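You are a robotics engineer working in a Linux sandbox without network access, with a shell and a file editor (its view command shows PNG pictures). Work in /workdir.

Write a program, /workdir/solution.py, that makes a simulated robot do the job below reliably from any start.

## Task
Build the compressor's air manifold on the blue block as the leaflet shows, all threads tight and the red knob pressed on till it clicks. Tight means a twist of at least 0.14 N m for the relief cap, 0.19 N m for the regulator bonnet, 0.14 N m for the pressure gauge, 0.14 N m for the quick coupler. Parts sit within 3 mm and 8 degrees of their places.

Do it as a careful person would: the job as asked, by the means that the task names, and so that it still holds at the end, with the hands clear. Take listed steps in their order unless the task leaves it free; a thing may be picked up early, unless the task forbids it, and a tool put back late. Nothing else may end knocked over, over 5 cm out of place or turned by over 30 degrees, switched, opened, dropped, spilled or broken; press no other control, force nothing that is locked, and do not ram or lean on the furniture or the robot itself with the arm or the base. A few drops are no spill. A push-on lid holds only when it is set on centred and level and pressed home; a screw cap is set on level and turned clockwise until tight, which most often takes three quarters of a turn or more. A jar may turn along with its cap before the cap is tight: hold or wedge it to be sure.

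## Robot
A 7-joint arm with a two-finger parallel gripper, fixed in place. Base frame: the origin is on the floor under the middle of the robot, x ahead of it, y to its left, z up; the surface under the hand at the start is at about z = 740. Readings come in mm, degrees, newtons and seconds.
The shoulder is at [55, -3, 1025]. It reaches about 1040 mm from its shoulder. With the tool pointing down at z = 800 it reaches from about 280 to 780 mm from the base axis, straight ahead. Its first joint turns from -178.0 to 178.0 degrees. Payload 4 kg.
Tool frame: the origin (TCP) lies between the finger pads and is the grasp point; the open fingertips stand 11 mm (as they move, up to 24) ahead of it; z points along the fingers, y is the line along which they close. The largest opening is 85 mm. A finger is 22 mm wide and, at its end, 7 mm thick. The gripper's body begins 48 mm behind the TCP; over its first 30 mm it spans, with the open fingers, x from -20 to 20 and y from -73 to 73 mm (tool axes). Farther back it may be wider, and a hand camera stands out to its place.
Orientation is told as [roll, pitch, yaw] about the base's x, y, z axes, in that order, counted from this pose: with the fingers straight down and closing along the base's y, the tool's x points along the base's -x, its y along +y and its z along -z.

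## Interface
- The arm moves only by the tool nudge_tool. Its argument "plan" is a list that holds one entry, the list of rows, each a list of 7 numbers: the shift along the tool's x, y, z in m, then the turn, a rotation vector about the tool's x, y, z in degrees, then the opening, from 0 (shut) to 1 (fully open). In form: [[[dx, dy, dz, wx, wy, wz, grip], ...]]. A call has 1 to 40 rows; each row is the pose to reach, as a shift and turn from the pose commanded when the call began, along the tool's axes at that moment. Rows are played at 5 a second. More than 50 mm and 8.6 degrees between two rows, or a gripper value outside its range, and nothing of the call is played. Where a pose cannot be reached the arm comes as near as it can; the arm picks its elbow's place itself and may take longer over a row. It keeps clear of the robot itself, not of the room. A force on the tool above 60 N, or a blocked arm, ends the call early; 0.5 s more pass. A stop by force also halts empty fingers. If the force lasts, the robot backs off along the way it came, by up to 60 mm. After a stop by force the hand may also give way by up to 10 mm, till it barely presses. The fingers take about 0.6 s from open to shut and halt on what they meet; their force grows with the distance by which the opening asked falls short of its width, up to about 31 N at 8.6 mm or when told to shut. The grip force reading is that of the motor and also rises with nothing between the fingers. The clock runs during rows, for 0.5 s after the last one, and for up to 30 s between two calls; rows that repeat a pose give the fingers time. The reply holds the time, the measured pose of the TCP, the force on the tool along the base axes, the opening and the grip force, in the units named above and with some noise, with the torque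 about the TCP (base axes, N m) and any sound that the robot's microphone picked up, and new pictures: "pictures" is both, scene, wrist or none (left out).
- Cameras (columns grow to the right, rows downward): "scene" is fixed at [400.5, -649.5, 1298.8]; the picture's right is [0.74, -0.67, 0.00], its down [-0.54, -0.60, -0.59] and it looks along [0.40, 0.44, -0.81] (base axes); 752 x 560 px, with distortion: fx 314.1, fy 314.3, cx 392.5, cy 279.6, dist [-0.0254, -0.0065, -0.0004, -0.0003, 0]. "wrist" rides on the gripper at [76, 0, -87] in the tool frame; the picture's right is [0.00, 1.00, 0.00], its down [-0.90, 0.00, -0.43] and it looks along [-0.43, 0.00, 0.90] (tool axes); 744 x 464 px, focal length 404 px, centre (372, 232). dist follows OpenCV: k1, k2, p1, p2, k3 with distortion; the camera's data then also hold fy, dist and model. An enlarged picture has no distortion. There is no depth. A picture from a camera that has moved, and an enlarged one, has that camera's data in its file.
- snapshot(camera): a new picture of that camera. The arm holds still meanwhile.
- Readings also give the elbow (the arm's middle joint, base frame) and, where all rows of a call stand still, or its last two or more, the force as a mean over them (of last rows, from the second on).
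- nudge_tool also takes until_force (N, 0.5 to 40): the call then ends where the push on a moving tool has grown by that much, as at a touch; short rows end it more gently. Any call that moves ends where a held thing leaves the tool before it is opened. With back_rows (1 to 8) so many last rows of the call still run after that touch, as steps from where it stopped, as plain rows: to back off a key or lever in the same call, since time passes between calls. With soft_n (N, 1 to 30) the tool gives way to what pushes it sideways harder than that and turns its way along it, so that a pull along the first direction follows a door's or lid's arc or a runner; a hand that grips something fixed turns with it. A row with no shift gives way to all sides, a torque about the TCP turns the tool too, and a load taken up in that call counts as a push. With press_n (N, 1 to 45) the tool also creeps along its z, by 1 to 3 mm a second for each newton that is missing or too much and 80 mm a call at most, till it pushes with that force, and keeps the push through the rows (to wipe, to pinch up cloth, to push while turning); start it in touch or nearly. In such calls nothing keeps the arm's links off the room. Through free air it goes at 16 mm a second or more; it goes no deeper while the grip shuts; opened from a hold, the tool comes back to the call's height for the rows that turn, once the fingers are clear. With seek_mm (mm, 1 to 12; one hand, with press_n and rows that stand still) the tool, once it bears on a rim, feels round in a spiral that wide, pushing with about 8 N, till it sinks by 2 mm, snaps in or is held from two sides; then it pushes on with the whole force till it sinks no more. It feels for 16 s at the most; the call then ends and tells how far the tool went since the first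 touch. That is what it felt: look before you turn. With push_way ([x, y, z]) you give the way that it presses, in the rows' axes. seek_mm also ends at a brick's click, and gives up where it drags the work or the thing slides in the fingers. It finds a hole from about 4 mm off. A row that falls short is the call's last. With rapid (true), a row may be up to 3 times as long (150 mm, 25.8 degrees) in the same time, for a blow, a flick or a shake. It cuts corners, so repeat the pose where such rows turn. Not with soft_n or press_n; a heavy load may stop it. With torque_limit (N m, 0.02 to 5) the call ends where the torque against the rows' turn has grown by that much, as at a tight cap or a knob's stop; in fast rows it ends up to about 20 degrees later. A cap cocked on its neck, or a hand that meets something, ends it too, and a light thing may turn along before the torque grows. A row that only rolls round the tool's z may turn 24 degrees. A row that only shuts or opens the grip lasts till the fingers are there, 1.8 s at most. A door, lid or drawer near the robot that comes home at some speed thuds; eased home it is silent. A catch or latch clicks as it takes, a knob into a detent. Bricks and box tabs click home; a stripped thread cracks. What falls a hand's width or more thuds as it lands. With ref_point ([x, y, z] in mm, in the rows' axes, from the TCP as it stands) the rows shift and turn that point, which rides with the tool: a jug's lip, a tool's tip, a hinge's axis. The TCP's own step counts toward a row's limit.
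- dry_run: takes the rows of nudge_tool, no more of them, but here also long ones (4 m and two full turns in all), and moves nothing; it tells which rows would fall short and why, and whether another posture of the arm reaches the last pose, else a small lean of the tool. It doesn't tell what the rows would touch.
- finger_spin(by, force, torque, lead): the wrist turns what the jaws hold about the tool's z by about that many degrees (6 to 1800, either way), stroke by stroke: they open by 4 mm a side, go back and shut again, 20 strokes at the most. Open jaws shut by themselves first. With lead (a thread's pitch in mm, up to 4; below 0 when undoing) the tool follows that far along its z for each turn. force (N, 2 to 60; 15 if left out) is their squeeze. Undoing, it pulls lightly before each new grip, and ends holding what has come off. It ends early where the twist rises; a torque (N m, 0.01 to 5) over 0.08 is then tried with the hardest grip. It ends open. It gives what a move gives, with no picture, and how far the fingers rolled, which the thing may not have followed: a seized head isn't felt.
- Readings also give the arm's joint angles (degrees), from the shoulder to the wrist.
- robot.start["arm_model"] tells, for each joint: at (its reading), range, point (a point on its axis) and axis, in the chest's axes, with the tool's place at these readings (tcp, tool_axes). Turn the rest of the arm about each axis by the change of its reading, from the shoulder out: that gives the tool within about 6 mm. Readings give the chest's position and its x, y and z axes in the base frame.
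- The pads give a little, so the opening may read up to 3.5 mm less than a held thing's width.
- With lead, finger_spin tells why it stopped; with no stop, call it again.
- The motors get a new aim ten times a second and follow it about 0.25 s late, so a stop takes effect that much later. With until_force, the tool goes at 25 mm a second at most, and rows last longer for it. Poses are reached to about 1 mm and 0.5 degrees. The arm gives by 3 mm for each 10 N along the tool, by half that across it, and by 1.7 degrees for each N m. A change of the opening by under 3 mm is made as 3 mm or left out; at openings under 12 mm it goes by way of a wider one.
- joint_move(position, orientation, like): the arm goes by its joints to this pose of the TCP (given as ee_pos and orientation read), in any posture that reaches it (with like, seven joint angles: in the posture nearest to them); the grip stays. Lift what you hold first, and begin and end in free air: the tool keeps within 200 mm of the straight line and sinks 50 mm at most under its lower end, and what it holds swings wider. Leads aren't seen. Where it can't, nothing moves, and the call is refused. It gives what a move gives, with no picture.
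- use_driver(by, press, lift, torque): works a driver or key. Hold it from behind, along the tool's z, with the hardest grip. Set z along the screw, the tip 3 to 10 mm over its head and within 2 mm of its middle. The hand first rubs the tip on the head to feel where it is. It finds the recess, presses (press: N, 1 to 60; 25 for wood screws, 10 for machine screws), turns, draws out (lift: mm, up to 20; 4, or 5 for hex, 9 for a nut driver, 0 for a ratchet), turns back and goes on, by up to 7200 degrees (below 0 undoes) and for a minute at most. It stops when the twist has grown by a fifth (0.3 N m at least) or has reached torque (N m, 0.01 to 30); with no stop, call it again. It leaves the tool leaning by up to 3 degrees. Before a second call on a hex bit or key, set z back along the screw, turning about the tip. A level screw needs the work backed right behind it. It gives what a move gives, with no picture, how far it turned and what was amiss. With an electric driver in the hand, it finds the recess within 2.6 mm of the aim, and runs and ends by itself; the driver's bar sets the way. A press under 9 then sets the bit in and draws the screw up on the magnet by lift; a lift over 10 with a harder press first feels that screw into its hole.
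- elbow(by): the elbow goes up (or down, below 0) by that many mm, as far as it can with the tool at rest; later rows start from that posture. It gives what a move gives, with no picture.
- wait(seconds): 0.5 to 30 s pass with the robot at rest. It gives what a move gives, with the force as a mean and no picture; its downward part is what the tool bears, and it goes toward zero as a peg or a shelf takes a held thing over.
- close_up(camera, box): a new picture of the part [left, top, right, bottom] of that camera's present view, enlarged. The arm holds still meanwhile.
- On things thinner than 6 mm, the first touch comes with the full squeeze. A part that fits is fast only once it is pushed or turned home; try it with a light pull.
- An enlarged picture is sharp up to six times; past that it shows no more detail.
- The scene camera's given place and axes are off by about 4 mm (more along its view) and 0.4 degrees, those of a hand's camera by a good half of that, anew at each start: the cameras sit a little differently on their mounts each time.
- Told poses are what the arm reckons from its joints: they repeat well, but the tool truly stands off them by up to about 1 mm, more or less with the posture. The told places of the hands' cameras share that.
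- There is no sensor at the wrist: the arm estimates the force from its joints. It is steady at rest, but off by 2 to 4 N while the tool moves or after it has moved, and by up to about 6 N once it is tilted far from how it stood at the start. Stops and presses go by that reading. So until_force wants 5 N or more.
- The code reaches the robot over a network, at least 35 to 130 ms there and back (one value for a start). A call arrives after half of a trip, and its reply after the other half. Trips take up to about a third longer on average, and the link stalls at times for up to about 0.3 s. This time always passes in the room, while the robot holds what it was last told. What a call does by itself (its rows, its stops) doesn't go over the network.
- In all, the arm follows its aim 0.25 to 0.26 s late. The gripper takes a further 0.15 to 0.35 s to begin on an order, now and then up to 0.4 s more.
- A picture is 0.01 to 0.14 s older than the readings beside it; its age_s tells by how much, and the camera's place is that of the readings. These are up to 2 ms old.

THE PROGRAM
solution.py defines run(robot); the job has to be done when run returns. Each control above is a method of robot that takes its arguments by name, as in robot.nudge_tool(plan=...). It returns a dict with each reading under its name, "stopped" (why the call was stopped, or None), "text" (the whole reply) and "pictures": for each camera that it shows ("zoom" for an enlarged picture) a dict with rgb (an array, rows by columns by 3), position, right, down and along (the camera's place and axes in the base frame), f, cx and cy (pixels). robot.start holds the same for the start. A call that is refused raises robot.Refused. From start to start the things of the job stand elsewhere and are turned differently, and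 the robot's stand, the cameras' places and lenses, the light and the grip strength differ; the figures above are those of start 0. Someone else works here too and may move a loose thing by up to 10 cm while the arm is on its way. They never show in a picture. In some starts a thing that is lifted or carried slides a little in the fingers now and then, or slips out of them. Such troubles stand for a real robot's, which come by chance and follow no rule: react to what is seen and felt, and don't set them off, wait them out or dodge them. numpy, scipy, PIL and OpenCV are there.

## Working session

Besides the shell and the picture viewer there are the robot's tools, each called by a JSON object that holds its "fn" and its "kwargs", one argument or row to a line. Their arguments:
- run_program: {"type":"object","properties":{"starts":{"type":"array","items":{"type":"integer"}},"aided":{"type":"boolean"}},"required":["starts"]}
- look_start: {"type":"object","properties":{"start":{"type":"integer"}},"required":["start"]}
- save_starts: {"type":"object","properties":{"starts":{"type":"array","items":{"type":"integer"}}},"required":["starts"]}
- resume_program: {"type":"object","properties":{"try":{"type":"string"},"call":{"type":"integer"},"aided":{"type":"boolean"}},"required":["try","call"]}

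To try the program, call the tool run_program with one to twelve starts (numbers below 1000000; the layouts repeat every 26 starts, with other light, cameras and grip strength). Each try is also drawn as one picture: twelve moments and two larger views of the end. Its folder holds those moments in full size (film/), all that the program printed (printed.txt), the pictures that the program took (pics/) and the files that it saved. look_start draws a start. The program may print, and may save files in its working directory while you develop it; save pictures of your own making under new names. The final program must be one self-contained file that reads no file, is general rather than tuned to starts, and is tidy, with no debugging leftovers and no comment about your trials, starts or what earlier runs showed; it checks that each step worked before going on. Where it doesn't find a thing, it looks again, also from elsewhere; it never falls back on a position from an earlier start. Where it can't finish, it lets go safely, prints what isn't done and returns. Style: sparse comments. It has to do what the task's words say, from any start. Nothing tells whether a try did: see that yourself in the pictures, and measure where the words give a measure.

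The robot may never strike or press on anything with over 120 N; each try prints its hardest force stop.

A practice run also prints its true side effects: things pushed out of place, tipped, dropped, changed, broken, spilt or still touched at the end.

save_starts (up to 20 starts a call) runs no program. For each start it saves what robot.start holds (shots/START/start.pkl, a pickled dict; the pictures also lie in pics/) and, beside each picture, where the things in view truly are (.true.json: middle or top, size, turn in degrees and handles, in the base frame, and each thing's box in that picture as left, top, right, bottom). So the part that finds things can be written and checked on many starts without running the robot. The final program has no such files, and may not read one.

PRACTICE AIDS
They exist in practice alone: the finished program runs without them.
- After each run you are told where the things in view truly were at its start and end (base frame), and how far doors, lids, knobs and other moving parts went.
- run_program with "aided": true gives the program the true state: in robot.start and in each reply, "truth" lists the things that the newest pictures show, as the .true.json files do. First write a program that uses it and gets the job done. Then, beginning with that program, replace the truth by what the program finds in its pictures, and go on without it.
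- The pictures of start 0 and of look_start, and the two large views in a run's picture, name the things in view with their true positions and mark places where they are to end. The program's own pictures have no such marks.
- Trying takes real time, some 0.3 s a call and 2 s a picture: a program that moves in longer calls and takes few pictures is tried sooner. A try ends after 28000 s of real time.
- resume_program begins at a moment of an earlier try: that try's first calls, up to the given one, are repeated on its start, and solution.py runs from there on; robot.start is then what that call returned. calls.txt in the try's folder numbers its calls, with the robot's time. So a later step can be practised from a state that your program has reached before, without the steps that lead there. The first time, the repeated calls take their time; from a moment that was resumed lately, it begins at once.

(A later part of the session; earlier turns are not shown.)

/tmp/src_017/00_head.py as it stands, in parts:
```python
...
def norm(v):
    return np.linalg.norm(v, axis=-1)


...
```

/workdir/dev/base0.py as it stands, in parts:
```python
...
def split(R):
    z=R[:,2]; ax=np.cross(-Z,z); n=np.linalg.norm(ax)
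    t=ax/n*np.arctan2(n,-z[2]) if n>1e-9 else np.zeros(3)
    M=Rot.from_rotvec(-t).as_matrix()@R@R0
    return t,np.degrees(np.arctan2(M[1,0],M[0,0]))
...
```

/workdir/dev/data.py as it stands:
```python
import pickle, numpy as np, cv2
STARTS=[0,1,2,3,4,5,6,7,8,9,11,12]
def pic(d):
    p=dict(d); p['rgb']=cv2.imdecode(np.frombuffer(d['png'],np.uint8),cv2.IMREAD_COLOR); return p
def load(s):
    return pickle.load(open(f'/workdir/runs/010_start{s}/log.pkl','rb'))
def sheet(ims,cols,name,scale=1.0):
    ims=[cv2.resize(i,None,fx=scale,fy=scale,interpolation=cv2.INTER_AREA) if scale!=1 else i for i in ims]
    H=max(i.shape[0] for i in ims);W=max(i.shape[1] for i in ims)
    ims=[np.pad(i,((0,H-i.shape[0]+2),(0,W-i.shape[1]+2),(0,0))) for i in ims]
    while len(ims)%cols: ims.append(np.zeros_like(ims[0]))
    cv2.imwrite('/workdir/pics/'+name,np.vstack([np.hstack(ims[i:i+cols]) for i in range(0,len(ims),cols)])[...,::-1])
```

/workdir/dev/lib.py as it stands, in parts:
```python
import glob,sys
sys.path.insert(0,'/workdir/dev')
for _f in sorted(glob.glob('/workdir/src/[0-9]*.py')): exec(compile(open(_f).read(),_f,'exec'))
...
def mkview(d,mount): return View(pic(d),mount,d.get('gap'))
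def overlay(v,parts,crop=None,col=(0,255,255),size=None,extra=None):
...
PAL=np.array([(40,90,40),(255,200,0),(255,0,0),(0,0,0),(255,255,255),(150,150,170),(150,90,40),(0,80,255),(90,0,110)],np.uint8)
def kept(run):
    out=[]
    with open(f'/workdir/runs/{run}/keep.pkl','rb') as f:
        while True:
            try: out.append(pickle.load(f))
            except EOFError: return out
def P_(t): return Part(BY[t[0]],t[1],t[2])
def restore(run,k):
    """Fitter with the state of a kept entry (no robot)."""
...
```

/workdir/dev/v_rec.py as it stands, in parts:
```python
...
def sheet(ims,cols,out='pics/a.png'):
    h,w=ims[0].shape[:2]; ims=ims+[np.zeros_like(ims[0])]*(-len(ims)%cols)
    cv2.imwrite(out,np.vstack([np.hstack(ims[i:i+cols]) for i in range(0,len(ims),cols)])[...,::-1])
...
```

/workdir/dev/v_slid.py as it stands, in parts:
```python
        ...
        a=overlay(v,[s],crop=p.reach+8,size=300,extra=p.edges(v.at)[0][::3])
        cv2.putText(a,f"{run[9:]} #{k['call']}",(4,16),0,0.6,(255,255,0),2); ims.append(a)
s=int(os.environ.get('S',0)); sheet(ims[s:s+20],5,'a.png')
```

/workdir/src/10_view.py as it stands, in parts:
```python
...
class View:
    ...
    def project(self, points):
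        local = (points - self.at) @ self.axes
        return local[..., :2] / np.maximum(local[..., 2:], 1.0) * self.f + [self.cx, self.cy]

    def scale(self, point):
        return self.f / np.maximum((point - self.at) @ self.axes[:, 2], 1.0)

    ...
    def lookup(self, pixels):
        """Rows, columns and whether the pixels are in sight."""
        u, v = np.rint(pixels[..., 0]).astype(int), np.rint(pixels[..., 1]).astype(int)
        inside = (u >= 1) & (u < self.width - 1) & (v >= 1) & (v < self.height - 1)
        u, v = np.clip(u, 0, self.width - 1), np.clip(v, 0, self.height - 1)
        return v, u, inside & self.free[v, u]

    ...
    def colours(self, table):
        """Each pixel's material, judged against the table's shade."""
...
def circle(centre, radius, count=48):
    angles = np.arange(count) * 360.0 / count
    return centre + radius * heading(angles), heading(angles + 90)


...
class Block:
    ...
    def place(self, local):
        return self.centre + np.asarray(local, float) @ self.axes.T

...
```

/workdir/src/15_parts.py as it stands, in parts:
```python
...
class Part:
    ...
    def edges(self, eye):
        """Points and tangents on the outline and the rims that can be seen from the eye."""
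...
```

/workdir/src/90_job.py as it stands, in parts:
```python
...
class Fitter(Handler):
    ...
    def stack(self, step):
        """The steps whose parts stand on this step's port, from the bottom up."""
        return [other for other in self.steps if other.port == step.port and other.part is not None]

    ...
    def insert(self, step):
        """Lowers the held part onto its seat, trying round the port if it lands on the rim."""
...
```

```bash
cd /workdir && grep -A40 "===== regulator bonnet" runs/020_start9/log.txt | head -40 | cut -c1-210; sed -n 345,382p runs/020_start9/calls.txt | cut -c1-200; python3 - <<'E'
import pickle
s=pickle.load(open('/workdir/shots/9/start.pkl','rb')); print({k:v for k,v in s['arm_model'].items()})
E
```

```text
 490.9 #313 ===== regulator bonnet
 495.7 #316   recognise regulator bonnet 1.49
 500.3 #318   recognise regulator bonnet 1.57
 500.3 #319 inspect regulator bonnet tb [ 0.6 -0.6 -2. ] tilt 108/108 moved [-15.2  -0.9 -14.4]
 512.0 #325   hover share 0.73 agree 0.82 [ 0.85  0.33 -0.  ] tb [-0.3 -1.  -2. ] tilt 108/108
 523.2 #333 pick regulator bonnet cost 5.74 lean 48 slant 60 w 52.6 gap 52.1 grip 45.1 J [ -40.   47.   14.  121. -109.   52.  -21.]
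 529.2 #336   held  [ 0.33  0.18 -1.01] tip 0.69 [1.26 1.29] tb [-0.6 -1.5  0.7] tilt 1/0 gap 52.1
 544.6 #346   recognise regulator bonnet 1.68
 544.6 #347 inspect regulator bonnet tb [ 0.4 -0.2 -2.3] tilt 0/0 moved [-1.1 -1.5  0. ]
 550.7 #352   hover share 0.79 agree 0.88 [0.08 0.07 0.  ] tb [ 0.3 -0.2 -2.3] tilt 0/0
 560.9 #359 pick regulator bonnet cost 1.5 lean 0 slant 0 w 32.0 gap 31.6 grip 44.5 J [ -28.   34.  -33.  113. -152.  -40.   88.]
 566.0 #360    ! nudge_tool  out of reach, approached as far as the arm can: row 19 (row 19: joint 6, 7 at its end (1 is at the shoulder); short by 4.0 mm and 4.0 degrees)
 566.8 #361    ! nudge_tool  out of reach, approached as far as the arm can: row 1 (row 1: joint 6, 7 at its end (1 is at the shoulder); short by 7.0 mm and 8.0 degrees)
 568.4 #363    ! nudge_tool  out of reach, approached as far as the arm can: row 1 (row 1: joint 6, 7 at its end (1 is at the shoulder); short by 7.0 mm and 7.0 degrees)
 569.3 #364 TROUBLE a pose is out of reach
 573.8 #367   held  [0.01 0.37 0.66] tip 0.79 [1.4  1.41] tb [ 0.5  0.2 -1.5] tilt 0/0 gap 31.6
 587.9 #376    ! nudge_tool  out of reach, approached as far as the arm can: row 6 (row 6: joint 6, 7 at its end (1 is at the shoulder); short by 37.0 mm and 3.0 degrees)
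 589.5 #378    ! nudge_tool  out of reach, approached as far as the arm can: row 1 (row 1: joint 6, 7 at its end (1 is at the shoulder); short by 35.0 mm and 3.0 degrees)
 590.4 #379 TROUBLE a pose is out of reach
 595.2 #383    ! nudge_tool  out of reach, approached as far as the arm can: row 1 (row 1: joint 6, 7 at its end (1 is at the shoulder); short by 36.0 mm and 3.0 degrees)
 596.8 #385    ! nudge_tool  out of reach, approached as far as the arm can: row 1 (row 1: joint 6, 7 at its end (1 is at the shoulder); short by 33.0 mm and 3.0 degrees)
 597.7 #386 TROUBLE a pose is out of reach
 600.4 #388    ! nudge_tool  out of reach, approached as far as the arm can: row 4 (row 4: joint 6, 7 at its end (1 is at the shoulder); short by 9.0 mm and 0.0 degrees)
 602.2 #390    ! nudge_tool  out of reach, approached as far as the arm can: row 1 (row 1: joint 6, 7 at its end (1 is at the shoulder); short by 32.0 mm and 3.0 degrees)
 603.8 #392    ! nudge_tool  out of reach, approached as far as the arm can: row 1 (row 1: joint 6, 7 at its end (1 is at the shoulder); short by 31.0 mm and 3.0 degrees)
 604.6 #393 TROUBLE a pose is out of reach
 607.2 #395    ! nudge_tool  out of reach, approached as far as the arm can: row 3 (row 3: joint 6, 7 at its end (1 is at the shoulder); short by 9.0 mm and 0.0 degrees)
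 608.9 #397    ! nudge_tool  out of reach, approached as far as the arm can: row 1 (row 1: joint 6, 7 at its end (1 is at the shoulder); short by 30.0 mm and 3.0 degrees)
 610.5 #399    ! nudge_tool  out of reach, approached as far as the arm can: row 1 (row 1: joint 6, 7 at its end (1 is at the shoulder); short by 29.0 mm and 3.0 degrees)
 611.4 #400 TROUBLE a pose is out of reach
 614.0 #402    ! nudge_tool  out of reach, approached as far as the arm can: row 3 (row 3: joint 6, 7 at its end (1 is at the shoulder); short by 9.0 mm and 0.0 degrees)
 615.7 #404    ! nudge_tool  out of reach, approached as far as the arm can: row 1 (row 1: joint 6, 7 at its end (1 is at the shoulder); short by 29.0 mm and 3.0 degrees)
 617.3 #406    ! nudge_tool  out of reach, approached as far as the arm can: row 1 (row 1: joint 6, 7 at its end (1 is at the shoulder); short by 28.0 mm and 3.0 degrees)
 618.2 #407 TROUBLE a pose is out of reach
 620.7 #409    ! nudge_tool  out of reach, approached as far as the arm can: row 3 (row 3: joint 6, 7 at its end (1 is at the shoulder); short by 10.0 mm and 0.0 degrees)
 622.4 #411    ! nudge_tool  out of reach, approached as far as the arm can: row 1 (row 1: joint 6, 7 at its end (1 is at the shoulder); short by 28.0 mm and 3.0 degrees)
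 624.1 #413    ! nudge_tool  out of reach, approached as far as the arm can: row 1 (row 1: joint 6, 7 at its end (1 is at the shoulder); short by 28.0 mm and 3.0 degrees)
 624.9 #414 TROUBLE a pose is out of reach
 627.0 #416    ! nudge_tool  out of reach, approached as far as the arm can: row 3 (row 3: joint 6, 7 at its end (1 is at the shoulder); short by 10.0 mm and 0.0 degrees)
 628.8 #418    ! nudge_tool  out of reach, approached as far as the arm can: row 1 (row 1: joint 6, 7 at its end (1 is at the shoulder); short by 28.0 mm and 3.0 degrees)
345 544.6 s nudge_tool
346 544.7 s close_up
347 545.4 s snapshot
348 547.8 s nudge_tool
349 548.8 s nudge_tool
350 549.7 s nudge_tool
351 550.7 s nudge_tool
352 550.7 s close_up
353 552.6 s nudge_tool
354 554.5 s nudge_tool
355 555.5 s nudge_tool
356 556.5 s nudge_tool
357 557.7 s nudge_tool
358 559.5 s nudge_tool
359 560.9 s nudge_tool
360 566.0 s nudge_tool
361 566.8 s nudge_tool
362 567.6 s elbow
363 568.4 s nudge_tool
364 569.3 s elbow
365 571.6 s nudge_tool
366 573.8 s nudge_tool
367 574.0 s close_up
368 575.5 s nudge_tool
369 576.5 s nudge_tool
370 577.5 s nudge_tool
371 578.8 s nudge_tool
372 581.0 s nudge_tool
373 582.5 s nudge_tool
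374 584.2 s nudge_tool
375 585.9 s elbow
376 587.9 s nudge_tool
377 588.7 s elbow
378 589.5 s nudge_tool
379 590.4 s elbow
380 591.7 s nudge_tool
381 593.5 s nudge_tool
382 594.4 s elbow
{'at': [32.39, 45.48, 82.92, 78.57, -45.2, 93.02, -135.51], 'range': [[-175.0, 175.0], [-126.0, 126.0], [-175.0, 175.0], [2.0, 145.0], [-175.0, 175.0], [-117.0, 117.0], [-175.0, 175.0]], 'point': [[60.0, 0.0, -128.4], [62.9, -4.5, 0.0], [192.9, 70.4, 147.5], [322.9, 153.8, 290.5], [474.6, 10.9, 297.1], [550.2, -63.2, 302.7], [550.5, -62.9, 135.2]], 'axis': [[0.0, 0.0, 1.0], [-0.5357, 0.8444, 0.0], [-0.602, -0.3819, -0.7012], [0.5216, 0.4768, -0.7075], [-0.7119, 0.7003, -0.0529], [0.7012, 0.713, 0.0015], [-0.0012, -0.001, 1.0]], 'slides': [False, False, False, False, False, False, False], 'tcp': [550.7, -62.7, -6.8], 'tool_axes': [[-1.0, 0.0006, -0.0012], [0.0006, 1.0, 0.001], [0.0012, 0.001, -1.0]]}
```

```bash
cd /workdir && head -60 runs/020_start36/log.txt | cut -c1-220
```

```text
  21.5 #18    ! nudge_tool  out of reach, approached as far as the arm can: row 5 (row 5: joint 4 at its end (1 is at the shoulder); short by 31.0 mm and 0.0 degrees)
  34.8 #26    ! nudge_tool  out of reach, approached as far as the arm can: row 6 (row 6: joint 4 at its end (1 is at the shoulder); short by 7.0 mm and 1.0 degrees)
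  34.8 #27 survey [ 604.57 -247.87  777.65] 89.98 [-0.85  0.48 -0.18  0.11  0.04 -0.07] 11 leaflet True
  34.8 #27 ===== relief poppet
  34.8 #27 hemmed {'name': 'small spring'}
  68.7 #29   recognise small spring 1.02
  72.9 #31   recognise small spring 1.06
  72.9 #32 inspect small spring tb [124.8 176.2  -7.7] tilt 0/90 moved [-6.2  4.6 -5.9]
  81.6 #37   hover share 0.07 agree 0.29 [ 0.57 -0.75 -0.  ] tb [124.2 176.9  -7.7] tilt 0/90
  81.6 #37 TROUBLE the small spring is not where it was
  84.3 #39 ===== relief poppet
  87.8 #41   recognise relief poppet 1.92
  87.8 #42 inspect relief poppet tb [ 0.5 -0.1 -1.6] tilt 0/0 moved [-0.  -0.6  0. ]
  95.6 #47   hover share 0.79 agree 0.93 [0.1  0.23 0.  ] tb [ 0.4 -0.3 -1.6] tilt 0/0
 106.7 #55 pick relief poppet cost 2.03 lean 0 slant 0 w 12.2 gap 12.5 grip 38.0 J [-28.  58. -19.  61.  18.  63.  10.]
 111.7 #60   sight [ 0.19 -0.09 -0.  ] 0.75
 111.7 #61   held  [ 0.   -0.63  0.34] tip 0.05 [1.6  1.58] tb [ 0.6 -0.2 -1.9] tilt 0/0 gap 12.5
 119.5 #66 insert relief poppet shift [0. 0.] off [ 0.68 -0.32 -2.4 ] foot -2.4 [ 0.9 -2.4  2.4]
 122.7 #69 on_port relief poppet [-0.45  0.37  0.74  3.32  0.3   0.55  5.08  0.3   0.49  8.46  0.29  0.4 ] [([776.0, 802.0], 0)]
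 122.7 #69 TROUBLE the relief poppet does not sit on its port
 129.1 #74 on_port relief poppet [-1.14  0.48  0.88  3.52  0.29  0.55  5.27  0.3   0.49  8.12  0.34  0.44] [([776.0, 802.0], 0)]
 129.1 #74 ===== relief poppet
 132.4 #77 on_port relief poppet [-0.85  0.55  0.94  3.24  0.38  0.63  5.66  0.39  0.6   8.31  0.41  0.54] [([776.0, 802.0], 0)]
 132.4 #77 ===== small spring
 137.4 #80   recognise small spring 0.45
 137.4 #81   STOCK gone [] new [('small spring', 'tb [ 88.4 149.3  22.4] tilt 0/0')] missing []
 137.4 #81 inspect small spring LOST
 139.9 #83   recognise small spring 1.0
 144.1 #85   recognise small spring 0.91
 144.1 #86 inspect small spring tb [ 91.1 156.9  28.3] tilt 0/90 moved [-2.7 -7.6 -5.9]
 150.8 #89   recognise large spring 1.91
 150.8 #90 inspect large spring tb [-0.1 -1.2 -1.6] tilt 0/0 moved [-0.1  0.   0. ]
 157.0 #95   hover share 0.9 agree 0.81 [-0.13  0.16 -0.  ] tb [ 0.  -1.4 -1.6] tilt 0/0
 168.0 #103 pick large spring cost 1.57 lean 0 slant 0 w 21.1 gap 20.4 grip 37.8 J [ -4.  62.  14.  45. -13.  74.  75.]
 171.4 #105   held  [ 0.   -0.21  0.18] tip 8.18 [1.34 1.44] tb [-0.9 -0.3 -0.9] tilt 0/0 gap 20.4
 185.3 #115   recognise small spring 1.03
 189.0 #117   recognise small spring 1.34
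 189.0 #118 inspect small spring tb [ 90.4 156.9  28.3] tilt 0/90 moved [ 0.7 -0.  -0. ]
 197.0 #123   hover share 0.3 agree 0.26 [-0.23  0.33  0.  ] tb [ 90.6 156.6  28.3] tilt 0/90
 197.0 #123 TROUBLE the small spring is not where it was
 202.5 #128 on_port relief poppet [-1.17  0.45  0.86  3.13  0.34  0.6   5.94  0.34  0.52  8.28  0.33  0.41] [([776.0, 802.0], 0)]
 202.5 #128 ===== small spring
 205.0 #130   recognise small spring 1.04
 208.8 #132   recognise small spring 1.2
 208.8 #133 inspect small spring tb [ 91.1 157.1  28.3] tilt 0/90 moved [-0.8 -0.2 -0. ]
 218.4 #138   hover share 0.38 agree 0.22 [ 0.25  0.79 -0.  ] tb [ 90.9 156.3  28.3] tilt 0/90
 218.4 #138 TROUBLE the small spring is not where it was
 222.7 #142 on_port relief poppet [-0.76  0.37  0.76  3.02  0.35  0.58  5.71  0.32  0.5   7.84  0.34  0.42] [([776.0, 802.0], 0)]
 222.7 #142 ===== small spring
 225.0 #144   recognise small spring 1.11
 228.7 #146   recognise small spring 1.1
 228.7 #147 inspect small spring tb [ 93.2 158.8  22.4] tilt 0/0 moved [-2.1 -1.7  5.9]
 235.1 #150   recognise pressure gauge 1.67
 235.1 #151 inspect pressure gauge tb [ 0.5 -0.2 -1.6] tilt 0/0 moved [ 0.1 -0.3 -0. ]
 240.8 #154   hover share 0.61 agree 0.69 [ 0.28 -0.01 -0.  ] tb [ 0.2 -0.2 -1.6] tilt 0/0
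 251.7 #162 pick pressure gauge cost 1.66 lean 0 slant 0 w 41.8 gap 41.2 grip 37.5 J [-18.  64.  15.  45. -14.  73. -21.]
 254.9 #164   held  [-0.   -0.06 -0.76] tip 3.74 [1.47 1.54] tb [ 0.4 -0.7 -1.6] tilt 1/0 gap 41.2
 270.6 #174   recognise small spring 1.1
 275.2 #176   recognise small spring 1.13
 275.2 #177 inspect small spring tb [ 90.8 154.1  28.3] tilt 0/90 moved [ 2.4  4.7 -5.9]
```

```bash
cd /workdir && head -30 runs/020_start37/log.txt | cut -c1-220; echo; sed -n 1,45p runs/020_start30/log.txt | cut -c1-200
```

```text
  35.9 #28 survey [605.02  53.34 776.5 ] 89.89 [2.69 0.55 0.62 0.13 0.04 0.07] 11 leaflet True
  35.9 #28 ===== relief poppet
  35.9 #28 hemmed {'name': 'small spring'}
  68.9 #30   recognise small spring 0.61
  72.0 #32   recognise small spring 1.13
  72.0 #33 inspect small spring tb [111.3 129.8 -12.5] tilt 0/0 moved [-1.1  5.1 -0. ]
  83.3 #39   hover share -0.05 agree 0.22 [ 0.59  0.12 -0.  ] tb [110.7 129.7 -12.5] tilt 0/0
  83.3 #39 TROUBLE the small spring is not where it was
  85.9 #41 ===== relief poppet
  89.6 #43   recognise relief poppet 1.95
  89.6 #44 inspect relief poppet tb [ 0.7  0.  -0.5] tilt 0/0 moved [-0.9 -0.9  0. ]
  96.0 #49   hover share 0.88 agree 0.87 [-0.03 -0.42  0.  ] tb [ 0.8  0.4 -0.5] tilt 0/0
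 106.7 #57 pick relief poppet cost 3.73 lean 30 slant 30 w 12.2 gap 12.5 grip 25.7 J [ 15.  68. -18.  48.   5.  38.  25.]
 110.8 #59   held  [0.51 0.44 0.28] tip 9.62 [1.64 1.73] tb [ 0.9  0.7 -0.3] tilt 2/0 gap 12.5
 127.6 #70   recognise relief poppet 1.92
 127.6 #71 inspect relief poppet tb [-0.5 -0.3 -0.5] tilt 0/0 moved [ 0.2  0.7 -0. ]
 132.7 #76   hover share 0.9 agree 0.92 [ 0.03 -0.68  0.  ] tb [-0.5  0.3 -0.5] tilt 0/0
 143.2 #84 pick relief poppet cost 1.59 lean 0 slant 0 w 12.2 gap 12.5 grip 25.5 J [ 33.  38.   8. 106.  -8.  38.  80.]
 148.1 #89   sight [-0.28  0.04  0.  ] 0.64
 148.1 #90   held  [-0.   -0.04 -0.32] tip 0.21 [1.67 1.63] tb [ 0.2 -0.3 -0. ] tilt 2/0 gap 12.5
 157.5 #97 insert relief poppet shift [0. 0.] off [-0.52  0.13  9.7 ] foot 9.7 [-3.  -0.9  3.1]
 158.7 #99   held  [-0.    0.01 -0.32] tip 0.82 [1.53 1.52] tb [ 0.2 -0.2 -0.4] tilt 3/0 gap 12.5
 167.3 #106 insert relief poppet shift [1.1 0. ] off [ 1.49 -0.37  9.4 ] foot 9.4 [-2.6  0.9  4.5]
 168.5 #108   held  [-0.   -0.02 -0.28] tip 1.05 [1.46 1.53] tb [ 0.3  0.2 -0.4] tilt 3/0 gap 12.5
 176.9 #115 insert relief poppet shift [-1.1  0. ] off [-0.63  0.13  9.5 ] foot 9.5 [-1.9  2.7  3.5]
 178.1 #117   held  [-0.    0.06 -0.52] tip 0.55 [1.5  1.55] tb [ 0.6  0.6 -0. ] tilt 3/0 gap 12.5
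 186.7 #124 insert relief poppet shift [0.  1.1] off [0.63 1.23 9.7 ] foot 9.7 [-2.5 -1.5  3.2]
 187.9 #126   held  [0.   0.1  0.14] tip 0.63 [1.54 1.51] tb [-0.1 -0.1 -0.4] tilt 3/0 gap 12.5
 196.5 #133 insert relief poppet shift [-0.  -1.1] off [ 1.43 -2.37  8.7 ] foot 8.71 [-0.9 -1.7  3.3]
 197.7 #135   held  [ 0.   -0.18  0.75] tip 1.29 [1.32 1.4 ] tb [0.2 0.6 0.6] tilt 7/0 gap 12.5

  34.8 #27 survey [ 604.84 -131.48  777.54] 89.96 [-2.08  1.73  5.5   0.1   0.21  0.06] 11 leaflet True
  34.8 #27 ===== relief poppet
  68.3 #29   recognise relief poppet 1.78
  68.3 #30 inspect relief poppet tb [-0.  -1.2 -1.8] tilt 90/90 moved [-0.1 -0.1  0. ]
  79.5 #36   hover share 0.89 agree 0.87 [-0.02 -0.22  0.  ] tb [ 0.  -1.  -1.8] tilt 90/90
  90.4 #44 pick relief poppet cost 5.91 lean 15 slant 75 w 12.2 gap 12.5 grip 27.4 J [-10.  73. -42.  38.  31.  67.  45.]
  98.1 #47   held  [-0.48 -0.11 -1.85] tip 0.37 [1.66 1.69] tb [-0.3 -0.4 -1. ] tilt 89/90 gap 12.5
 112.1 #57   recognise relief poppet 1.78
 112.1 #58 inspect relief poppet tb [-0.  -0.9 -1.8] tilt 90/90 moved [-0.8  0.3  0. ]
 123.5 #64   hover share 0.75 agree 0.95 [-0.08  1.71 -0.  ] tb [ 0.1 -2.6 -1.8] tilt 90/90
 134.5 #72 pick relief poppet cost 8.61 lean 45 slant 45 w 12.2 gap 12.0 grip 28.2 J [ -2.  51. -24. 114.  72.  67.  14.]
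 137.9 #74   held SLID [ 2.1  -0.5   2.32] tip 0.21 [1.42 1.39] tb [-0.4  1.4 -3.2] tilt 2/0 gap 12.0
 155.7 #85   recognise relief poppet 2.0
 155.7 #86 inspect relief poppet tb [ 0.2 -1.9 -1.5] tilt 0/0 moved [ 0.9  2.2 -0. ]
 161.7 #91   hover share 0.89 agree 0.93 [-0.03 -0.09  0.  ] tb [ 0.3 -1.8 -1.5] tilt 0/0
 172.7 #99 pick relief poppet cost 1.72 lean 0 slant 0 w 12.2 gap 12.0 grip 27.7 J [-17.  35.   1. 111.  -1.  34.  69.]
 178.0 #104   sight [-0.14  0.18 -0.  ] 0.86
 178.0 #105   held  [-0.   -0.49 -0.32] tip 0.52 [1.45 1.49] tb [-0.4 -0.8 -0.6] tilt 0/0 gap 12.0
 189.4 #112 insert relief poppet shift [0. 0.] off [ 1.01  0.   -0.1 ] foot -0.1 [-1.7  0.8  4.8]
 192.4 #115 on_port relief poppet [-0.59  0.77  1.17  0.28  0.77  1.19  5.32  0.49  0.82  7.95  0.43  0.74] [([782.0, 808.0], 0)]
 192.4 #115 ===== small spring
 201.9 #119   recognise small spring 1.18
 208.4 #122   recognise small spring 1.05
 208.4 #123 inspect small spring tb [148.4 710.8  22.5] tilt 0/0 moved [ -3.5 -11.4   5.9]
 212.0 #125   recognise quick coupler 1.39
 215.1 #127   recognise quick coupler 1.51
 215.1 #128 inspect quick coupler tb [ 0.1 -1.2 -2.2] tilt 90/90 moved [ 0.2 -0.5 -0. ]
 222.9 #133   hover share 0.75 agree 0.84 [0.02 0.04 0.  ] tb [ 0.1 -1.3 -2.2] tilt 90/90
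 232.3 #140 pick quick coupler cost 2.7 lean 15 slant 105 w 25.3 gap 25.2 grip 27.4 J [-44.  60.  -9.  58.  14.  48. -16.]
 239.2 #143   held SLID [ 0.17 -0.42  3.32] tip 1.03 [1.18 1.22] tb [-0.5  0.9 -1.9] tilt 90/90 gap 25.2
 261.8 #155   recognise small spring 1.02
 268.2 #158   recognise small spring 0.93
 268.2 #159 inspect small spring tb [148.5 711.7  22.5] tilt 0/0 moved [-0.  -0.9  0. ]
 268.2 #159 TROUBLE there is no way to take the small spring
 276.3 #163 on_port relief poppet [-0.65  0.77  1.06  1.53  0.66  0.9   5.08  0.64  0.84  8.28  0.54  0.74] [([782.0, 808.0], 0)]
 276.3 #163 ===== small spring
 280.8 #165   recognise small spring 1.17
 285.1 #168   recognise small spring 0.97
 285.1 #169 inspect small spring tb [148.  712.7  22.5] tilt 0/0 moved [ 0.5 -1.  -0. ]
 285.1 #169 TROUBLE there is no way to take the small spring
 293.4 #173 on_port relief poppet [-1.17  0.71  0.97  1.38  0.63  0.86  4.7   0.49  0.69  9.98  0.34  0.57] [([782.0, 808.0], 0)]
 293.4 #173 ===== small spring
 299.0 #176   recognise small spring 1.06
 302.2 #178   recognise small spring 0.93
 302.2 #179 inspect small spring tb [160.2 718.3  22.5] tilt 0/0 moved [-12.3  -5.6   0. ]
```

```bash
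cd /workdir && for r in 020 019; do for d in runs/${r}_start*; do echo -n "$d: "; grep -m1 "on_port relief poppet" -B1 $d/log.txt | sed -e 's/.*insert relief poppet//' -e 's/.*on_port relief poppet \[[^]]*\]//' | tr '\n' ' '; grep -m1 "on_port small" -B1 $d/log.txt | sed -e 's/.*insert small spring.*foot/ | spring foot/' -e 's/.*on_port small spring \[[^]]*\]//' | tr '\n' ' '; echo; done; done; python3 -c "
import json,glob
f=sorted(glob.glob('/workdir/shots/0/pics/*.true.json'))[0]; d=json.load(open(f)); print(f); print(json.dumps(d)[:1500])"; grep -E "poppet" runs/020_start37/log.txt | sed -n 14,40p | cut -c1-200
```

```text
runs/020_start26:  shift [0. 0.] off [0.22 0.01 0.09] foot 0.09 [-0.3 -0.3  3.4]  [([782.0, 808.0], 0)]  | spring foot -0.3 [-0.1 -0.3  3.3]  [([800.0, 824.0], 0)] 
runs/020_start27:  shift [0. 0.] off [-0.14 -0.37  0.  ] foot 0.0 [-0.9  0.   4.6]  [([782.0, 808.0], 0)]  | spring foot -0.5 [ 0.  -0.8  4.3]  [([800.0, 824.0], 0)] 
runs/020_start28:  shift [0. 0.] off [ 0.76 -0.17  0.  ] foot -0.0 [-1.2 -0.1  3.3]  [([782.0, 808.0], 0)]  | spring foot -1.3 [ 1.7 -0.8  2.8]  [([800.0, 824.0], 0)] 
runs/020_start29:  shift [0. 0.] off [ 0.71 -0.46 -0.1 ] foot -0.1 [-0.1  1.   3. ]  [([782.0, 808.0], 0)]  | spring foot -0.3 [ 0.4 -0.1  2.6]  [([800.0, 824.0], 0)] 
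runs/020_start30:  shift [0. 0.] off [ 1.01  0.   -0.1 ] foot -0.1 [-1.7  0.8  4.8]  [([782.0, 808.0], 0)] 
runs/020_start31:  shift [0. 0.] off [-0.07 -0.14 -0.5 ] foot -0.5 [-0.6 -0.2  2.8]  [([782.0, 808.0], 0)]  | spring foot -0.1 [ 0.8 -0.6  3.8]  [([800.0, 824.0], 0)] 
runs/020_start32:  shift [0. 0.] off [ 0.21 -0.27  0.1 ] foot 0.1 [-0.2 -1.   5.9]  [([782.0, 808.0], 0)]  | spring foot -0.5 [1.3 0.4 3.9]  [([800.0, 824.0], 0)] 
runs/020_start33:  shift [0. 0.] off [ 1.14 -0.12 -0.2 ] foot -0.2 [ 0.4 -1.1  4.5]  [([782.0, 808.0], 0)]  | spring foot 0.0 [1.5 0.7 5.5]  [([800.0, 824.0], 0)] 
runs/020_start34:  shift [0. 0.] off [ 0.17 -0.24  0.1 ] foot 0.1 [ 0.4 -1.5  2.1]  [([782.0, 808.0], 0)]  | spring foot -0.2 [ 1.1 -0.3  4.5]  [([800.0, 824.0], 0)] 
runs/020_start36:  shift [0. 0.] off [ 0.68 -0.32 -2.4 ] foot -2.4 [ 0.9 -2.4  2.4]  [([776.0, 802.0], 0)] 
runs/020_start37:  shift [-0.  -2.1] off [ 0.25 -2.87 -3.7 ] foot -3.7 [-1.2  0.6  2.5]  [([776.0, 802.0], 0)]  | spring foot -6.1 [-1.5 -0.3  3. ]  [([794.0, 818.0], 0)] 
runs/020_start9:  shift [0. 0.] off [ 0.47  0.33 -0.2 ] foot -0.2 [-0.3 -0.4  2.3]  [([782.0, 808.0], 0)]  | spring foot -0.1 [0.8 1.6 1.5]  [([800.0, 824.0], 0)] 
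runs/019_start0:  shift [0. 0.] off [ 0.92 -0.77 -0.3 ] foot -0.3 [ 0.8 -3.4  2.5]  [([782.0, 808.0], 0)]  | spring foot 0.2 [ 0.4 -1.1  2.7]  [([800.0, 824.0], 0)] 
runs/019_start1:  shift [0. 0.] off [ 0.06  0.02 -0.1 ] foot -0.1 [-1.3  1.5  5.9]  [([782.0, 808.0], 0)]  | spring foot -1.98 [-2.8 -0.5  4.8]  [([800.0, 824.0], 0)] 
runs/019_start11:  shift [0. 0.] off [-0.21  0.01 -0.3 ] foot -0.3 [-2.8 -0.6  4.2]  [([782.0, 808.0], 0)]  | spring foot -0.7 [-0.5 -0.3  1.3]  [([800.0, 824.0], 0)] 
runs/019_start12:  shift [0. 0.] off [ 0.19  0.28 -0.2 ] foot -0.2 [ 0.6 -0.3  3.7]  [([782.0, 808.0], 0)]  | spring foot -0.3 [-1.5 -0.1  2.9]  [([800.0, 824.0], 0)] 
runs/019_start2:  shift [0. 0.] off [0.44 0.05 0.2 ] foot 0.2 [-0.2  0.5  4.4]  [([782.0, 808.0], 0)]  | spring foot -0.11 [0.5 1.7 4.1]  [([800.0, 824.0], 0)] 
runs/019_start3:  shift [0. 0.] off [ 0.81  0.34 -0.  ] foot -0.0 [0.6 1.5 3.5]  [([782.0, 808.0], 0)]  | spring foot -0.0 [ 0.6 -0.4  3.5]  [([800.0, 824.0], 0)] 
runs/019_start4:  shift [0. 0.] off [ 0.49  0.55 -0.  ] foot -0.0 [-1.8 -0.1  3.7]  [([782.0, 808.0], 0)]  | spring foot -0.2 [1.4 1.  4.4]  [([800.0, 824.0], 0)] 
runs/019_start5:  shift [0. 0.] off [ 0.06 -0.07 -0.2 ] foot -0.2 [3.3 0.5 3.2]  [([782.0, 808.0], 0)]  | spring foot -0.2 [0.5 0.5 4.8]  [([800.0, 824.0], 0)] 
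runs/019_start6:  shift [0. 0.] off [ 0.6  -0.31  0.  ] foot 0.0 [-0.9 -0.9  4.1]  [([782.0, 808.0], 0)]  | spring foot 0.1 [-0.8  1.2  4.2]  [([800.0, 824.0], 0)] 
runs/019_start7:  shift [0. 0.] off [ 0.6  -0.41 -0.3 ] foot -0.3 [1.4 1.2 4.1]  [([782.0, 808.0], 0)]  | spring foot -0.5 [-0.8  0.3  3.3]  [([800.0, 824.0], 0)] 
runs/019_start8:  shift [0. 0.] off [0.55 0.21 0.  ] foot 0.0 [ 2.  -0.7  3.1]  [([782.0, 808.0], 0)]  | spring foot -0.6 [ 1.6 -0.5  3. ]  [([800.0, 824.0], 0)] 
runs/019_start9:  shift [0. 0.] off [ 0.5  -0.33 -0.1 ] foot -0.1 [ 0.1 -0.6  2. ]  [([782.0, 808.0], 0)]  | spring foot -0.6 [ 0.3 -0.2  2.5]  [([800.0, 824.0], 0)] 
/workdir/shots/0/pics/000_scene.true.json
{"time_s": 0.0, "things": [{"name": "relief poppet", "centre": [521.0, -45.0, 746.0], "size": [12.0, 12.0, 26.0], "yaw": -92.0, "tilt": 90, "foot_top_z": [737.0, 755.0], "box": [253, 236, 265, 244]}, {"name": "small spring", "centre": [719.0, 103.0, 776.0], "size": [13.0, 12.0, 24.0], "yaw": -160.0, "tilt": 0, "foot_top_z": [764.0, 788.0], "box": [291, 165, 298, 175]}, {"name": "valve pin", "centre": [861.0, 155.0, 755.0], "size": [17.0, 17.0, 31.0], "yaw": -132.0, "tilt": 0, "foot_top_z": [740.0, 771.0], "box": [323, 144, 329, 155]}, {"name": "regulator piston", "centre": [789.0, 153.0, 756.0], "size": [36.0, 36.0, 32.0], "yaw": -33.0, "tilt": 0, "foot_top_z": [740.0, 772.0], "box": [301, 153, 314, 167]}, {"name": "large spring", "centre": [725.0, 1.0, 780.0], "size": [21.0, 20.0, 32.0], "yaw": 176.0, "tilt": 0, "foot_top_z": [764.0, 796.0], "box": [311, 178, 321, 191]}, {"name": "relief cap", "centre": [591.0, 87.0, 753.0], "size": [28.0, 28.0, 50.0], "yaw": -44.0, "tilt": 94, "foot_top_z": [738.0, 769.0], "box": [247, 193, 269, 205]}, {"name": "regulator bonnet", "centre": [734.0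, -137.0, 763.0], "size": [52.0, 52.0, 75.0], "yaw": -162.0, "tilt": 108, "foot_top_z": [727.0, 799.0], "box": [341, 195, 368, 227]}, {"name": "regulator knob", "centre": [654.0, -145.0, 752.0], "size": [38.0, 38.0, 25.0], "yaw": 52.0, "tilt": 0, "foot_top_z": [740.0, 765.0], "box": [319, 225, 336, 242]}, {"name": "pressure gauge", "centre": [596.0, -336.0, 760.0], "size": [42.0, 42.0, 40.0], "yaw"
 206.5 #142 insert relief poppet shift [2.1 0. ] off [2.65 0.34 9.  ] foot 9.0 [-3.2  0.3  4.2]
 216.5 #151 insert relief poppet shift [-2.1  0. ] off [-1.08 -0.17  9.1 ] foot 9.11 [ 0.3 -0.6  4.4]
 226.4 #160 insert relief poppet shift [0.  2.1] off [1.08 2.12 9.3 ] foot 9.31 [ 0.2 -0.8  2.9]
 236.5 #169 insert relief poppet shift [-0.  -2.1] off [ 0.8  -2.98  8.  ] foot 8.01 [-0.9 -2.4  4.6]
 237.6 #170 TROUBLE the relief poppet will not go in
 250.4 #180 ===== relief poppet
 255.0 #183   recognise relief poppet 1.98
 255.0 #184 inspect relief poppet tb [-0.  -0.7 -0.5] tilt 0/0 moved [-0.3  3.1 -0. ]
 270.6 #197 pick relief poppet cost 1.57 lean 0 slant 0 w 12.2 gap 12.5 grip 25.7 J [ 35.  38.  10. 106. -10.  37.  62.]
 285.0 #210 insert relief poppet shift [0. 0.] off [ 0.81 -0.53  9.7 ] foot 9.7 [ 0.8 -0.1  4.5]
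 294.8 #219 insert relief poppet shift [1.1 0. ] off [1.22 0.47 9.5 ] foot 9.5 [-0.1 -0.6  2.7]
 304.8 #228 insert relief poppet shift [-1.1  0. ] off [-0.53 -0.49  9.5 ] foot 9.5 [-1.8 -1.5  2.4]
 314.6 #237 insert relief poppet shift [0.  1.1] off [0.49 1.26 9.5 ] foot 9.5 [-1.5 -0.3  3.2]
 324.5 #246 insert relief poppet shift [-0.  -1.1] off [ 0.69 -0.84  9.5 ] foot 9.5 [ 0.4 -0.3  2.9]
 334.3 #255 insert relief poppet shift [2.1 0. ] off [2.62 0.39 9.5 ] foot 9.5 [ 0.8 -0.4  3.5]
 344.3 #264 insert relief poppet shift [-2.1  0. ] off [-1.93  0.1   9.5 ] foot 9.5 [-1.5 -0.8  3.5]
 354.1 #273 insert relief poppet shift [0.  2.1] off [0.74 1.57 9.6 ] foot 9.6 [ 0.7 -0.5  2.7]
 365.9 #283 insert relief poppet shift [-0.  -2.1] off [ 0.25 -2.87 -3.7 ] foot -3.7 [-1.2  0.6  2.5]
 369.2 #286 on_port relief poppet [-0.98  0.89  1.08  0.1   0.73  0.96  7.44  0.36  0.59  9.28  0.34  0.54] [([776.0, 802.0], 0)]
 511.3 #392 on_port relief poppet [-0.    0.63 -0.08  3.02  0.57 -0.1   5.8   0.6  -0.08  8.4   0.62 -0.01] [([776.0, 802.0], 0)]
 514.0 #394 on_port relief poppet [0.6  0.87 0.25 3.27 0.8  0.08 6.39 0.84 0.06 8.94 0.79 0.02] [([776.0, 802.0], 0)]
 514.0 #394 ===== relief poppet
 519.5 #398   STOCK gone ['relief cap'] new [('relief cap', 'tb [ 0.7 -0.9 -0.5] tilt 0/0'), ('small spring', 'tb [-37.6  16.2  53.5] tilt 0/0')] missing ['relief poppet']
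 547.4 #420   STOCK gone [] new [] missing ['relief poppet']
 547.4 #420 SEARCH relief poppet ['relief poppet']
 556.3 #425   STOCK gone [] new [] missing ['relief poppet']
 579.2 #446   STOCK gone [] new [] missing ['relief poppet']
```

View /workdir/start0/pics/000_scene.png

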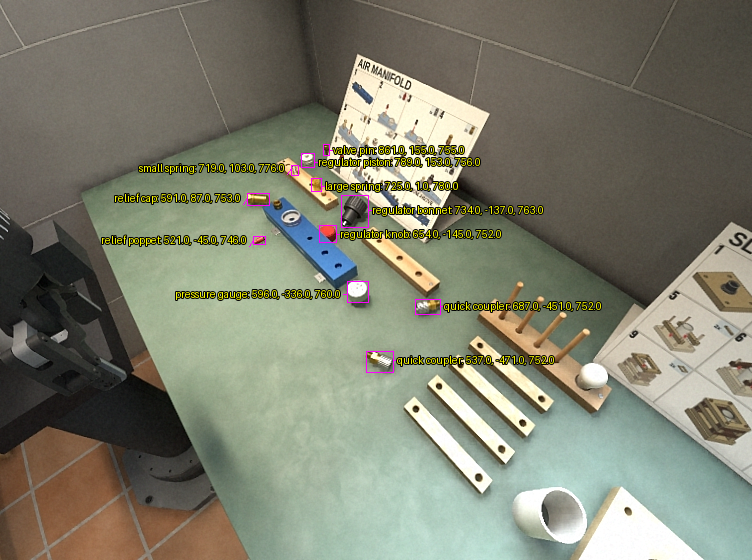

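```bash
cd /workdir && grep -h " survey " runs/020_start*/log.txt runs/019_start*/log.txt | cut -c1-130; cat > dev/v_block.py <<'E'
import sys,glob,os; sys.path.insert(0,'/workdir/dev')
from lib import *
ims=[]
for run in sys.argv[1:]:
    k=[x for x in kept(run) if x['tag']=='survey'][0]; w=restore(run,k); b=w.bench.block
    # top-down mosaic at block-top level
    xs=np.arange(-200,340,0.4); ys=np.arange(50,-150,-0.4)
    G=np.stack(np.meshgrid(xs,ys),-1); P=b.place(np.concatenate([G,np.zeros_like(G[...,:1])],-1))
    best=None
    views=[mkview(d,k['state']['mount']) for d in k['views']]
    out=np.zeros(G.shape[:2]+(3,),np.uint8); q=np.full(G.shape[:2],1e9)
    for v in views:
        px=v.project(P).astype(np.float32); ok=v.lookup(px)[2]; d=norm((P-v.at)[...,:2]); m=ok&(d<q)
        out[m]=cv2.remap(v.rgb,px[...,0],px[...,1],cv2.INTER_LINEAR)[m]; q[m]=d[m]
    L=(b.edges()[0]-b.centre)@b.axes
    for x,y,z in L:
        if abs(z)<1: cv2.circle(out,(int((x+200)/0.4),int((50-y)/0.4)),1,(255,255,0),-1)
    cv2.putText(out,run,(4,20),0,0.7,(255,255,0),2); ims.append(out)
sheet(ims,1,'a.png')
E
python3 dev/v_block.py 020_start26 020_start36 020_start37
```

```text
  37.2 #28 survey [ 605.7  -132.15  777.47] 90.04 [-1.69 -3.38 -4.42 -0.18  0.01  0.17] 11 leaflet True
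  33.9 #29 survey [ 335.3  -522.37  777.59] 45.05 [-0.33  2.83  3.31  0.09 -0.01 -0.14] 11 leaflet True
  34.4 #27 survey [604.64 -33.08 777.39] 89.98 [ 0.12 -0.02 -1.26 -0.44 -0.03  0.24] 11 leaflet True
  36.3 #27 survey [ 604.87 -233.91  777.47] 90.03 [-0.81  0.09 -2.1  -0.11 -0.24 -0.07] 11 leaflet True
  34.8 #27 survey [ 604.84 -131.48  777.54] 89.96 [-2.08  1.73  5.5   0.1   0.21  0.06] 11 leaflet True
  37.6 #28 survey [605.59  65.99 776.93] 89.91 [-1.66 -0.62 -2.15 -0.05 -0.11  0.13] 11 leaflet True
  37.0 #28 survey [605.28 -81.65 778.38] 89.91 [ 1.22  1.35 -2.26 -0.21  0.28  0.06] 11 leaflet True
  38.2 #28 survey [ 605.66 -181.39  777.09] 90.05 [-1.45 -1.85 -1.26  0.04  0.13  0.24] 11 leaflet True
  35.0 #27 survey [ 605.45 -132.36  777.  ] 89.84 [-2.42 -1.75  0.69  0.1   0.5   0.09] 11 leaflet True
  34.8 #27 survey [ 604.57 -247.87  777.65] 89.98 [-0.85  0.48 -0.18  0.11  0.04 -0.07] 11 leaflet True
  35.9 #28 survey [605.02  53.34 776.5 ] 89.89 [2.69 0.55 0.62 0.13 0.04 0.07] 11 leaflet True
  36.7 #28 survey [603.71 -32.4  777.82] 89.96 [ 0.98 -1.27 -0.88  0.12  0.03 -0.28] 11 leaflet True
  36.2 #27 survey [ 603.8  -131.64  777.02] 90.06 [ 2.4   1.03  1.76 -0.23 -0.02  0.04] 11 leaflet True
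  33.5 #27 survey [ 335.03 -521.76  776.73] 45.03 [-0.1  -1.21  0.22 -0.14 -0.06 -0.15] 11 leaflet True
  35.3 #27 survey [604.13  67.56 777.8 ] 89.94 [ 0.47 -2.52 -0.82 -0.38  0.06  0.21] 11 leaflet True
  35.5 #28 survey [604.52 -33.21 777.67] 90.08 [-0.91  1.62 -0.4  -0.19 -0.01  0.1 ] 11 leaflet True
  35.7 #28 survey [604.99 -33.22 777.25] 90.0 [-0.39 -1.4  -0.47 -0.02  0.09  0.06] 11 leaflet True
  33.9 #27 survey [ 605.2  -232.    776.96] 89.97 [ 2.21 -1.65  4.57  0.36  0.06  0.06] 11 leaflet True
  34.5 #28 survey [ 605.71 -132.56  777.3 ] 89.97 [-2.03 -1.3  -4.57 -0.07 -0.11 -0.21] 11 leaflet True
  33.6 #27 survey [604.11  67.66 776.6 ] 89.95 [ 0.38 -0.35 -2.26 -0.01 -0.04  0.02] 11 leaflet True
  35.4 #27 survey [603.73 -82.12 777.43] 89.96 [ 0.07  0.25  2.84  0.46 -0.1   0.05] 11 leaflet True
  36.8 #28 survey [ 604.25 -182.76  776.38] 90.13 [-0.1  -0.6  -0.26  0.14 -0.15  0.05] 11 leaflet True
  33.7 #27 survey [ 605.35 -133.83  777.45] 89.96 [-1.14  1.19  0.52 -0.19  0.06 -0.04] 11 leaflet True
  38.4 #28 survey [603.71 -32.45 778.02] 89.99 [ 1.21 -1.02 -1.27  0.15  0.04 -0.33] 11 leaflet True
```

View /workdir/pics/a.png

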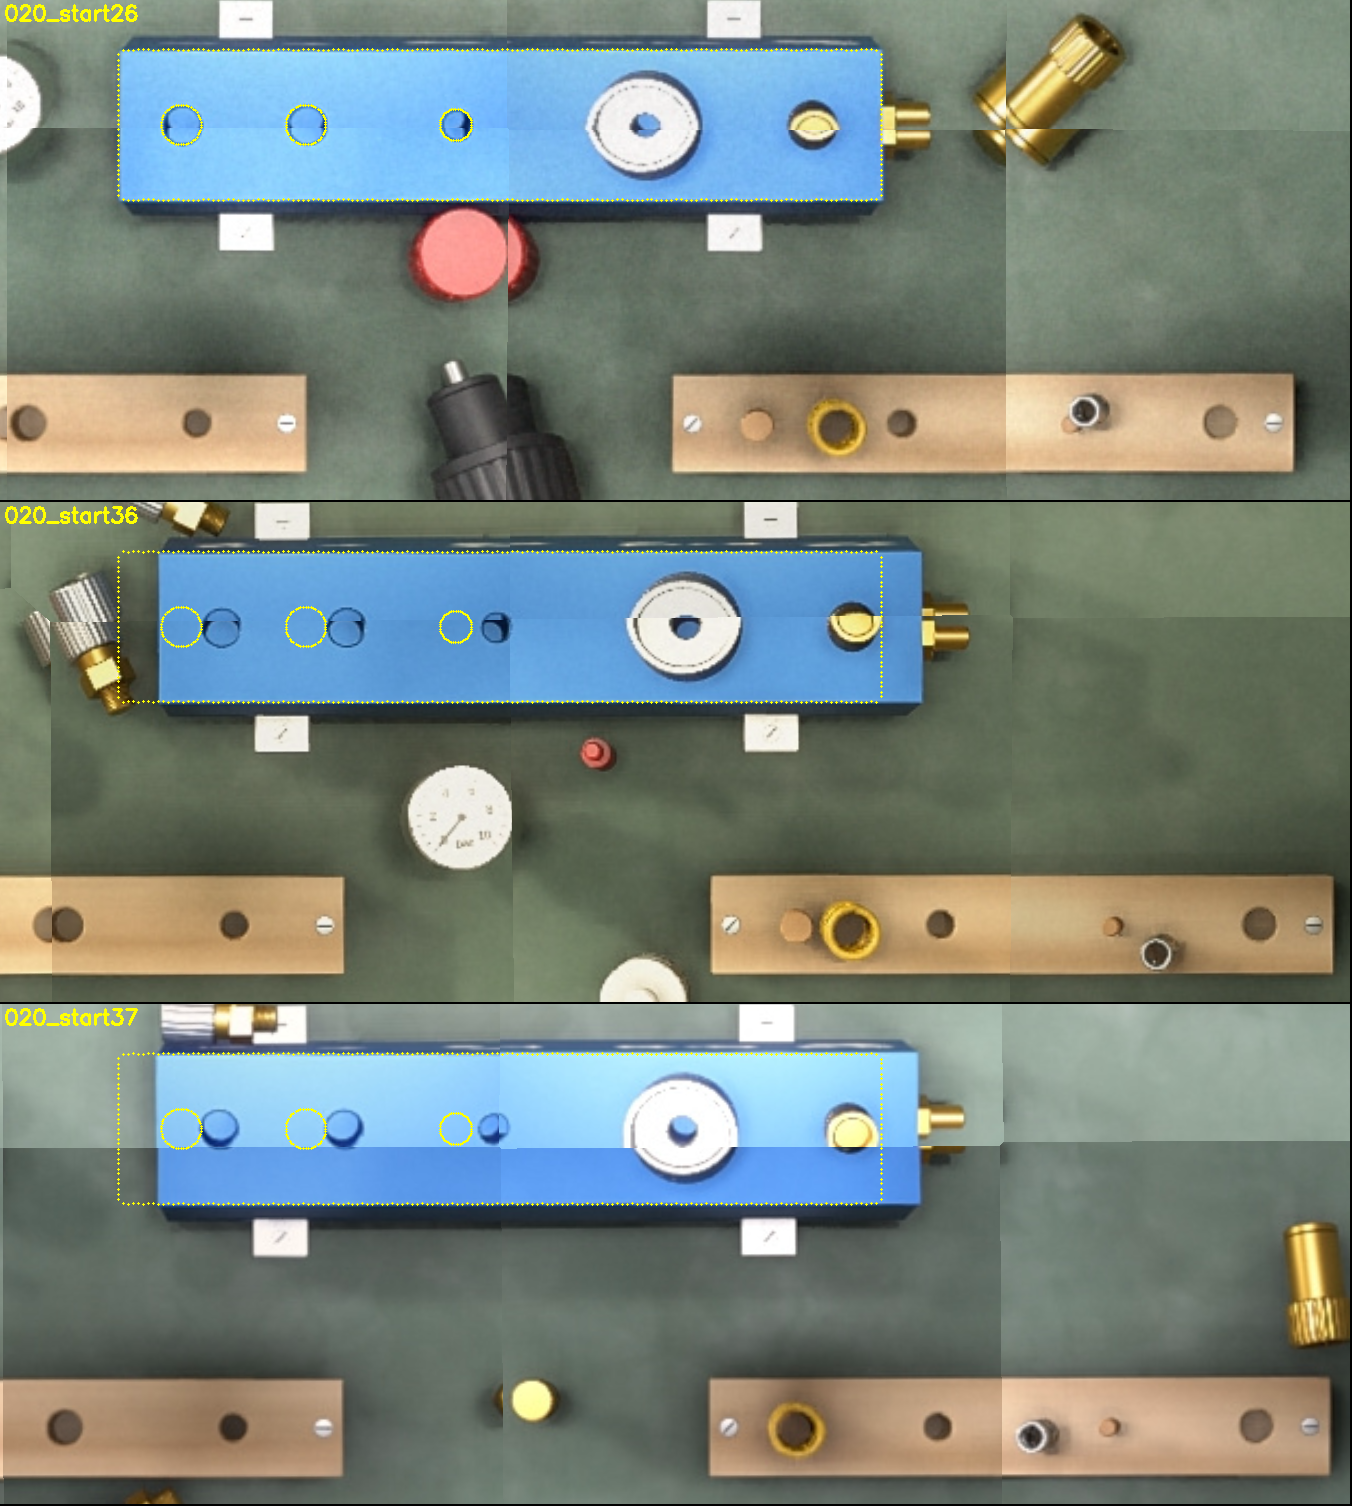

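```bash
cd /workdir && grep -h "recognise small spring" -A2 runs/019_start*/log.txt runs/020_start{9,26,27,28,29,31,32,33,34}/log.txt | grep "recognise small" | awk '{printf "%s ",$NF}'; echo; cat > dev/v_spring.py <<'E'
import sys; sys.path.insert(0,'/workdir/dev')
from lib import *
ims=[]
for run,n in [a.split(':') for a in sys.argv[1:]]:
    K=[k for k in kept(run) if k['tag']=='recognise' and k['found'] and 'small' in k['found'][0]]
    for i in map(int,n.split(',')):
        k=K[i]; v=mkview(k['views'][-1],k['state']['mount']); part=P_(k['found'])
        a=overlay(v,[part],crop=part.reach+6,size=250,col=(0,255,255)); 
        c=v.project(part.middle); h=(part.reach+6)*v.scale(part.middle); q=125/h
        a=cv2.warpAffine(v.rgb,np.array([[q,0,125-q*c[0]],[0,q,125-q*c[1]]]),(250,250),flags=cv2.INTER_AREA)
        v.rgb=PAL[v.colours(k['state']['shade'])]; b=overlay(v,[part],crop=part.reach+6,size=250)
        cv2.putText(a,f"{run[9:]} #{k['call']}",(4,14),0,0.5,(255,255,0),1); ims+=[a,b]
sheet(ims,6,'a.png')
E
python3 dev/v_spring.py 020_start30:0,1 020_start36:1,4 020_start37:1 020_start26:0 020_start27:0 020_start28:0 020_start29:0 020_start31:0 020_start32:0 020_start33:0
```

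```text
1.39 1.42 1.61 1.63 1.34 1.47 1.75 1.56 1.4 1.63 1.4 1.54 1.88 1.92 1.41 1.66 1.75 1.51 1.59 1.62 1.57 1.66 1.6 1.72 1.66 1.83 1.79 1.28 1.58 1.57 1.54 
```

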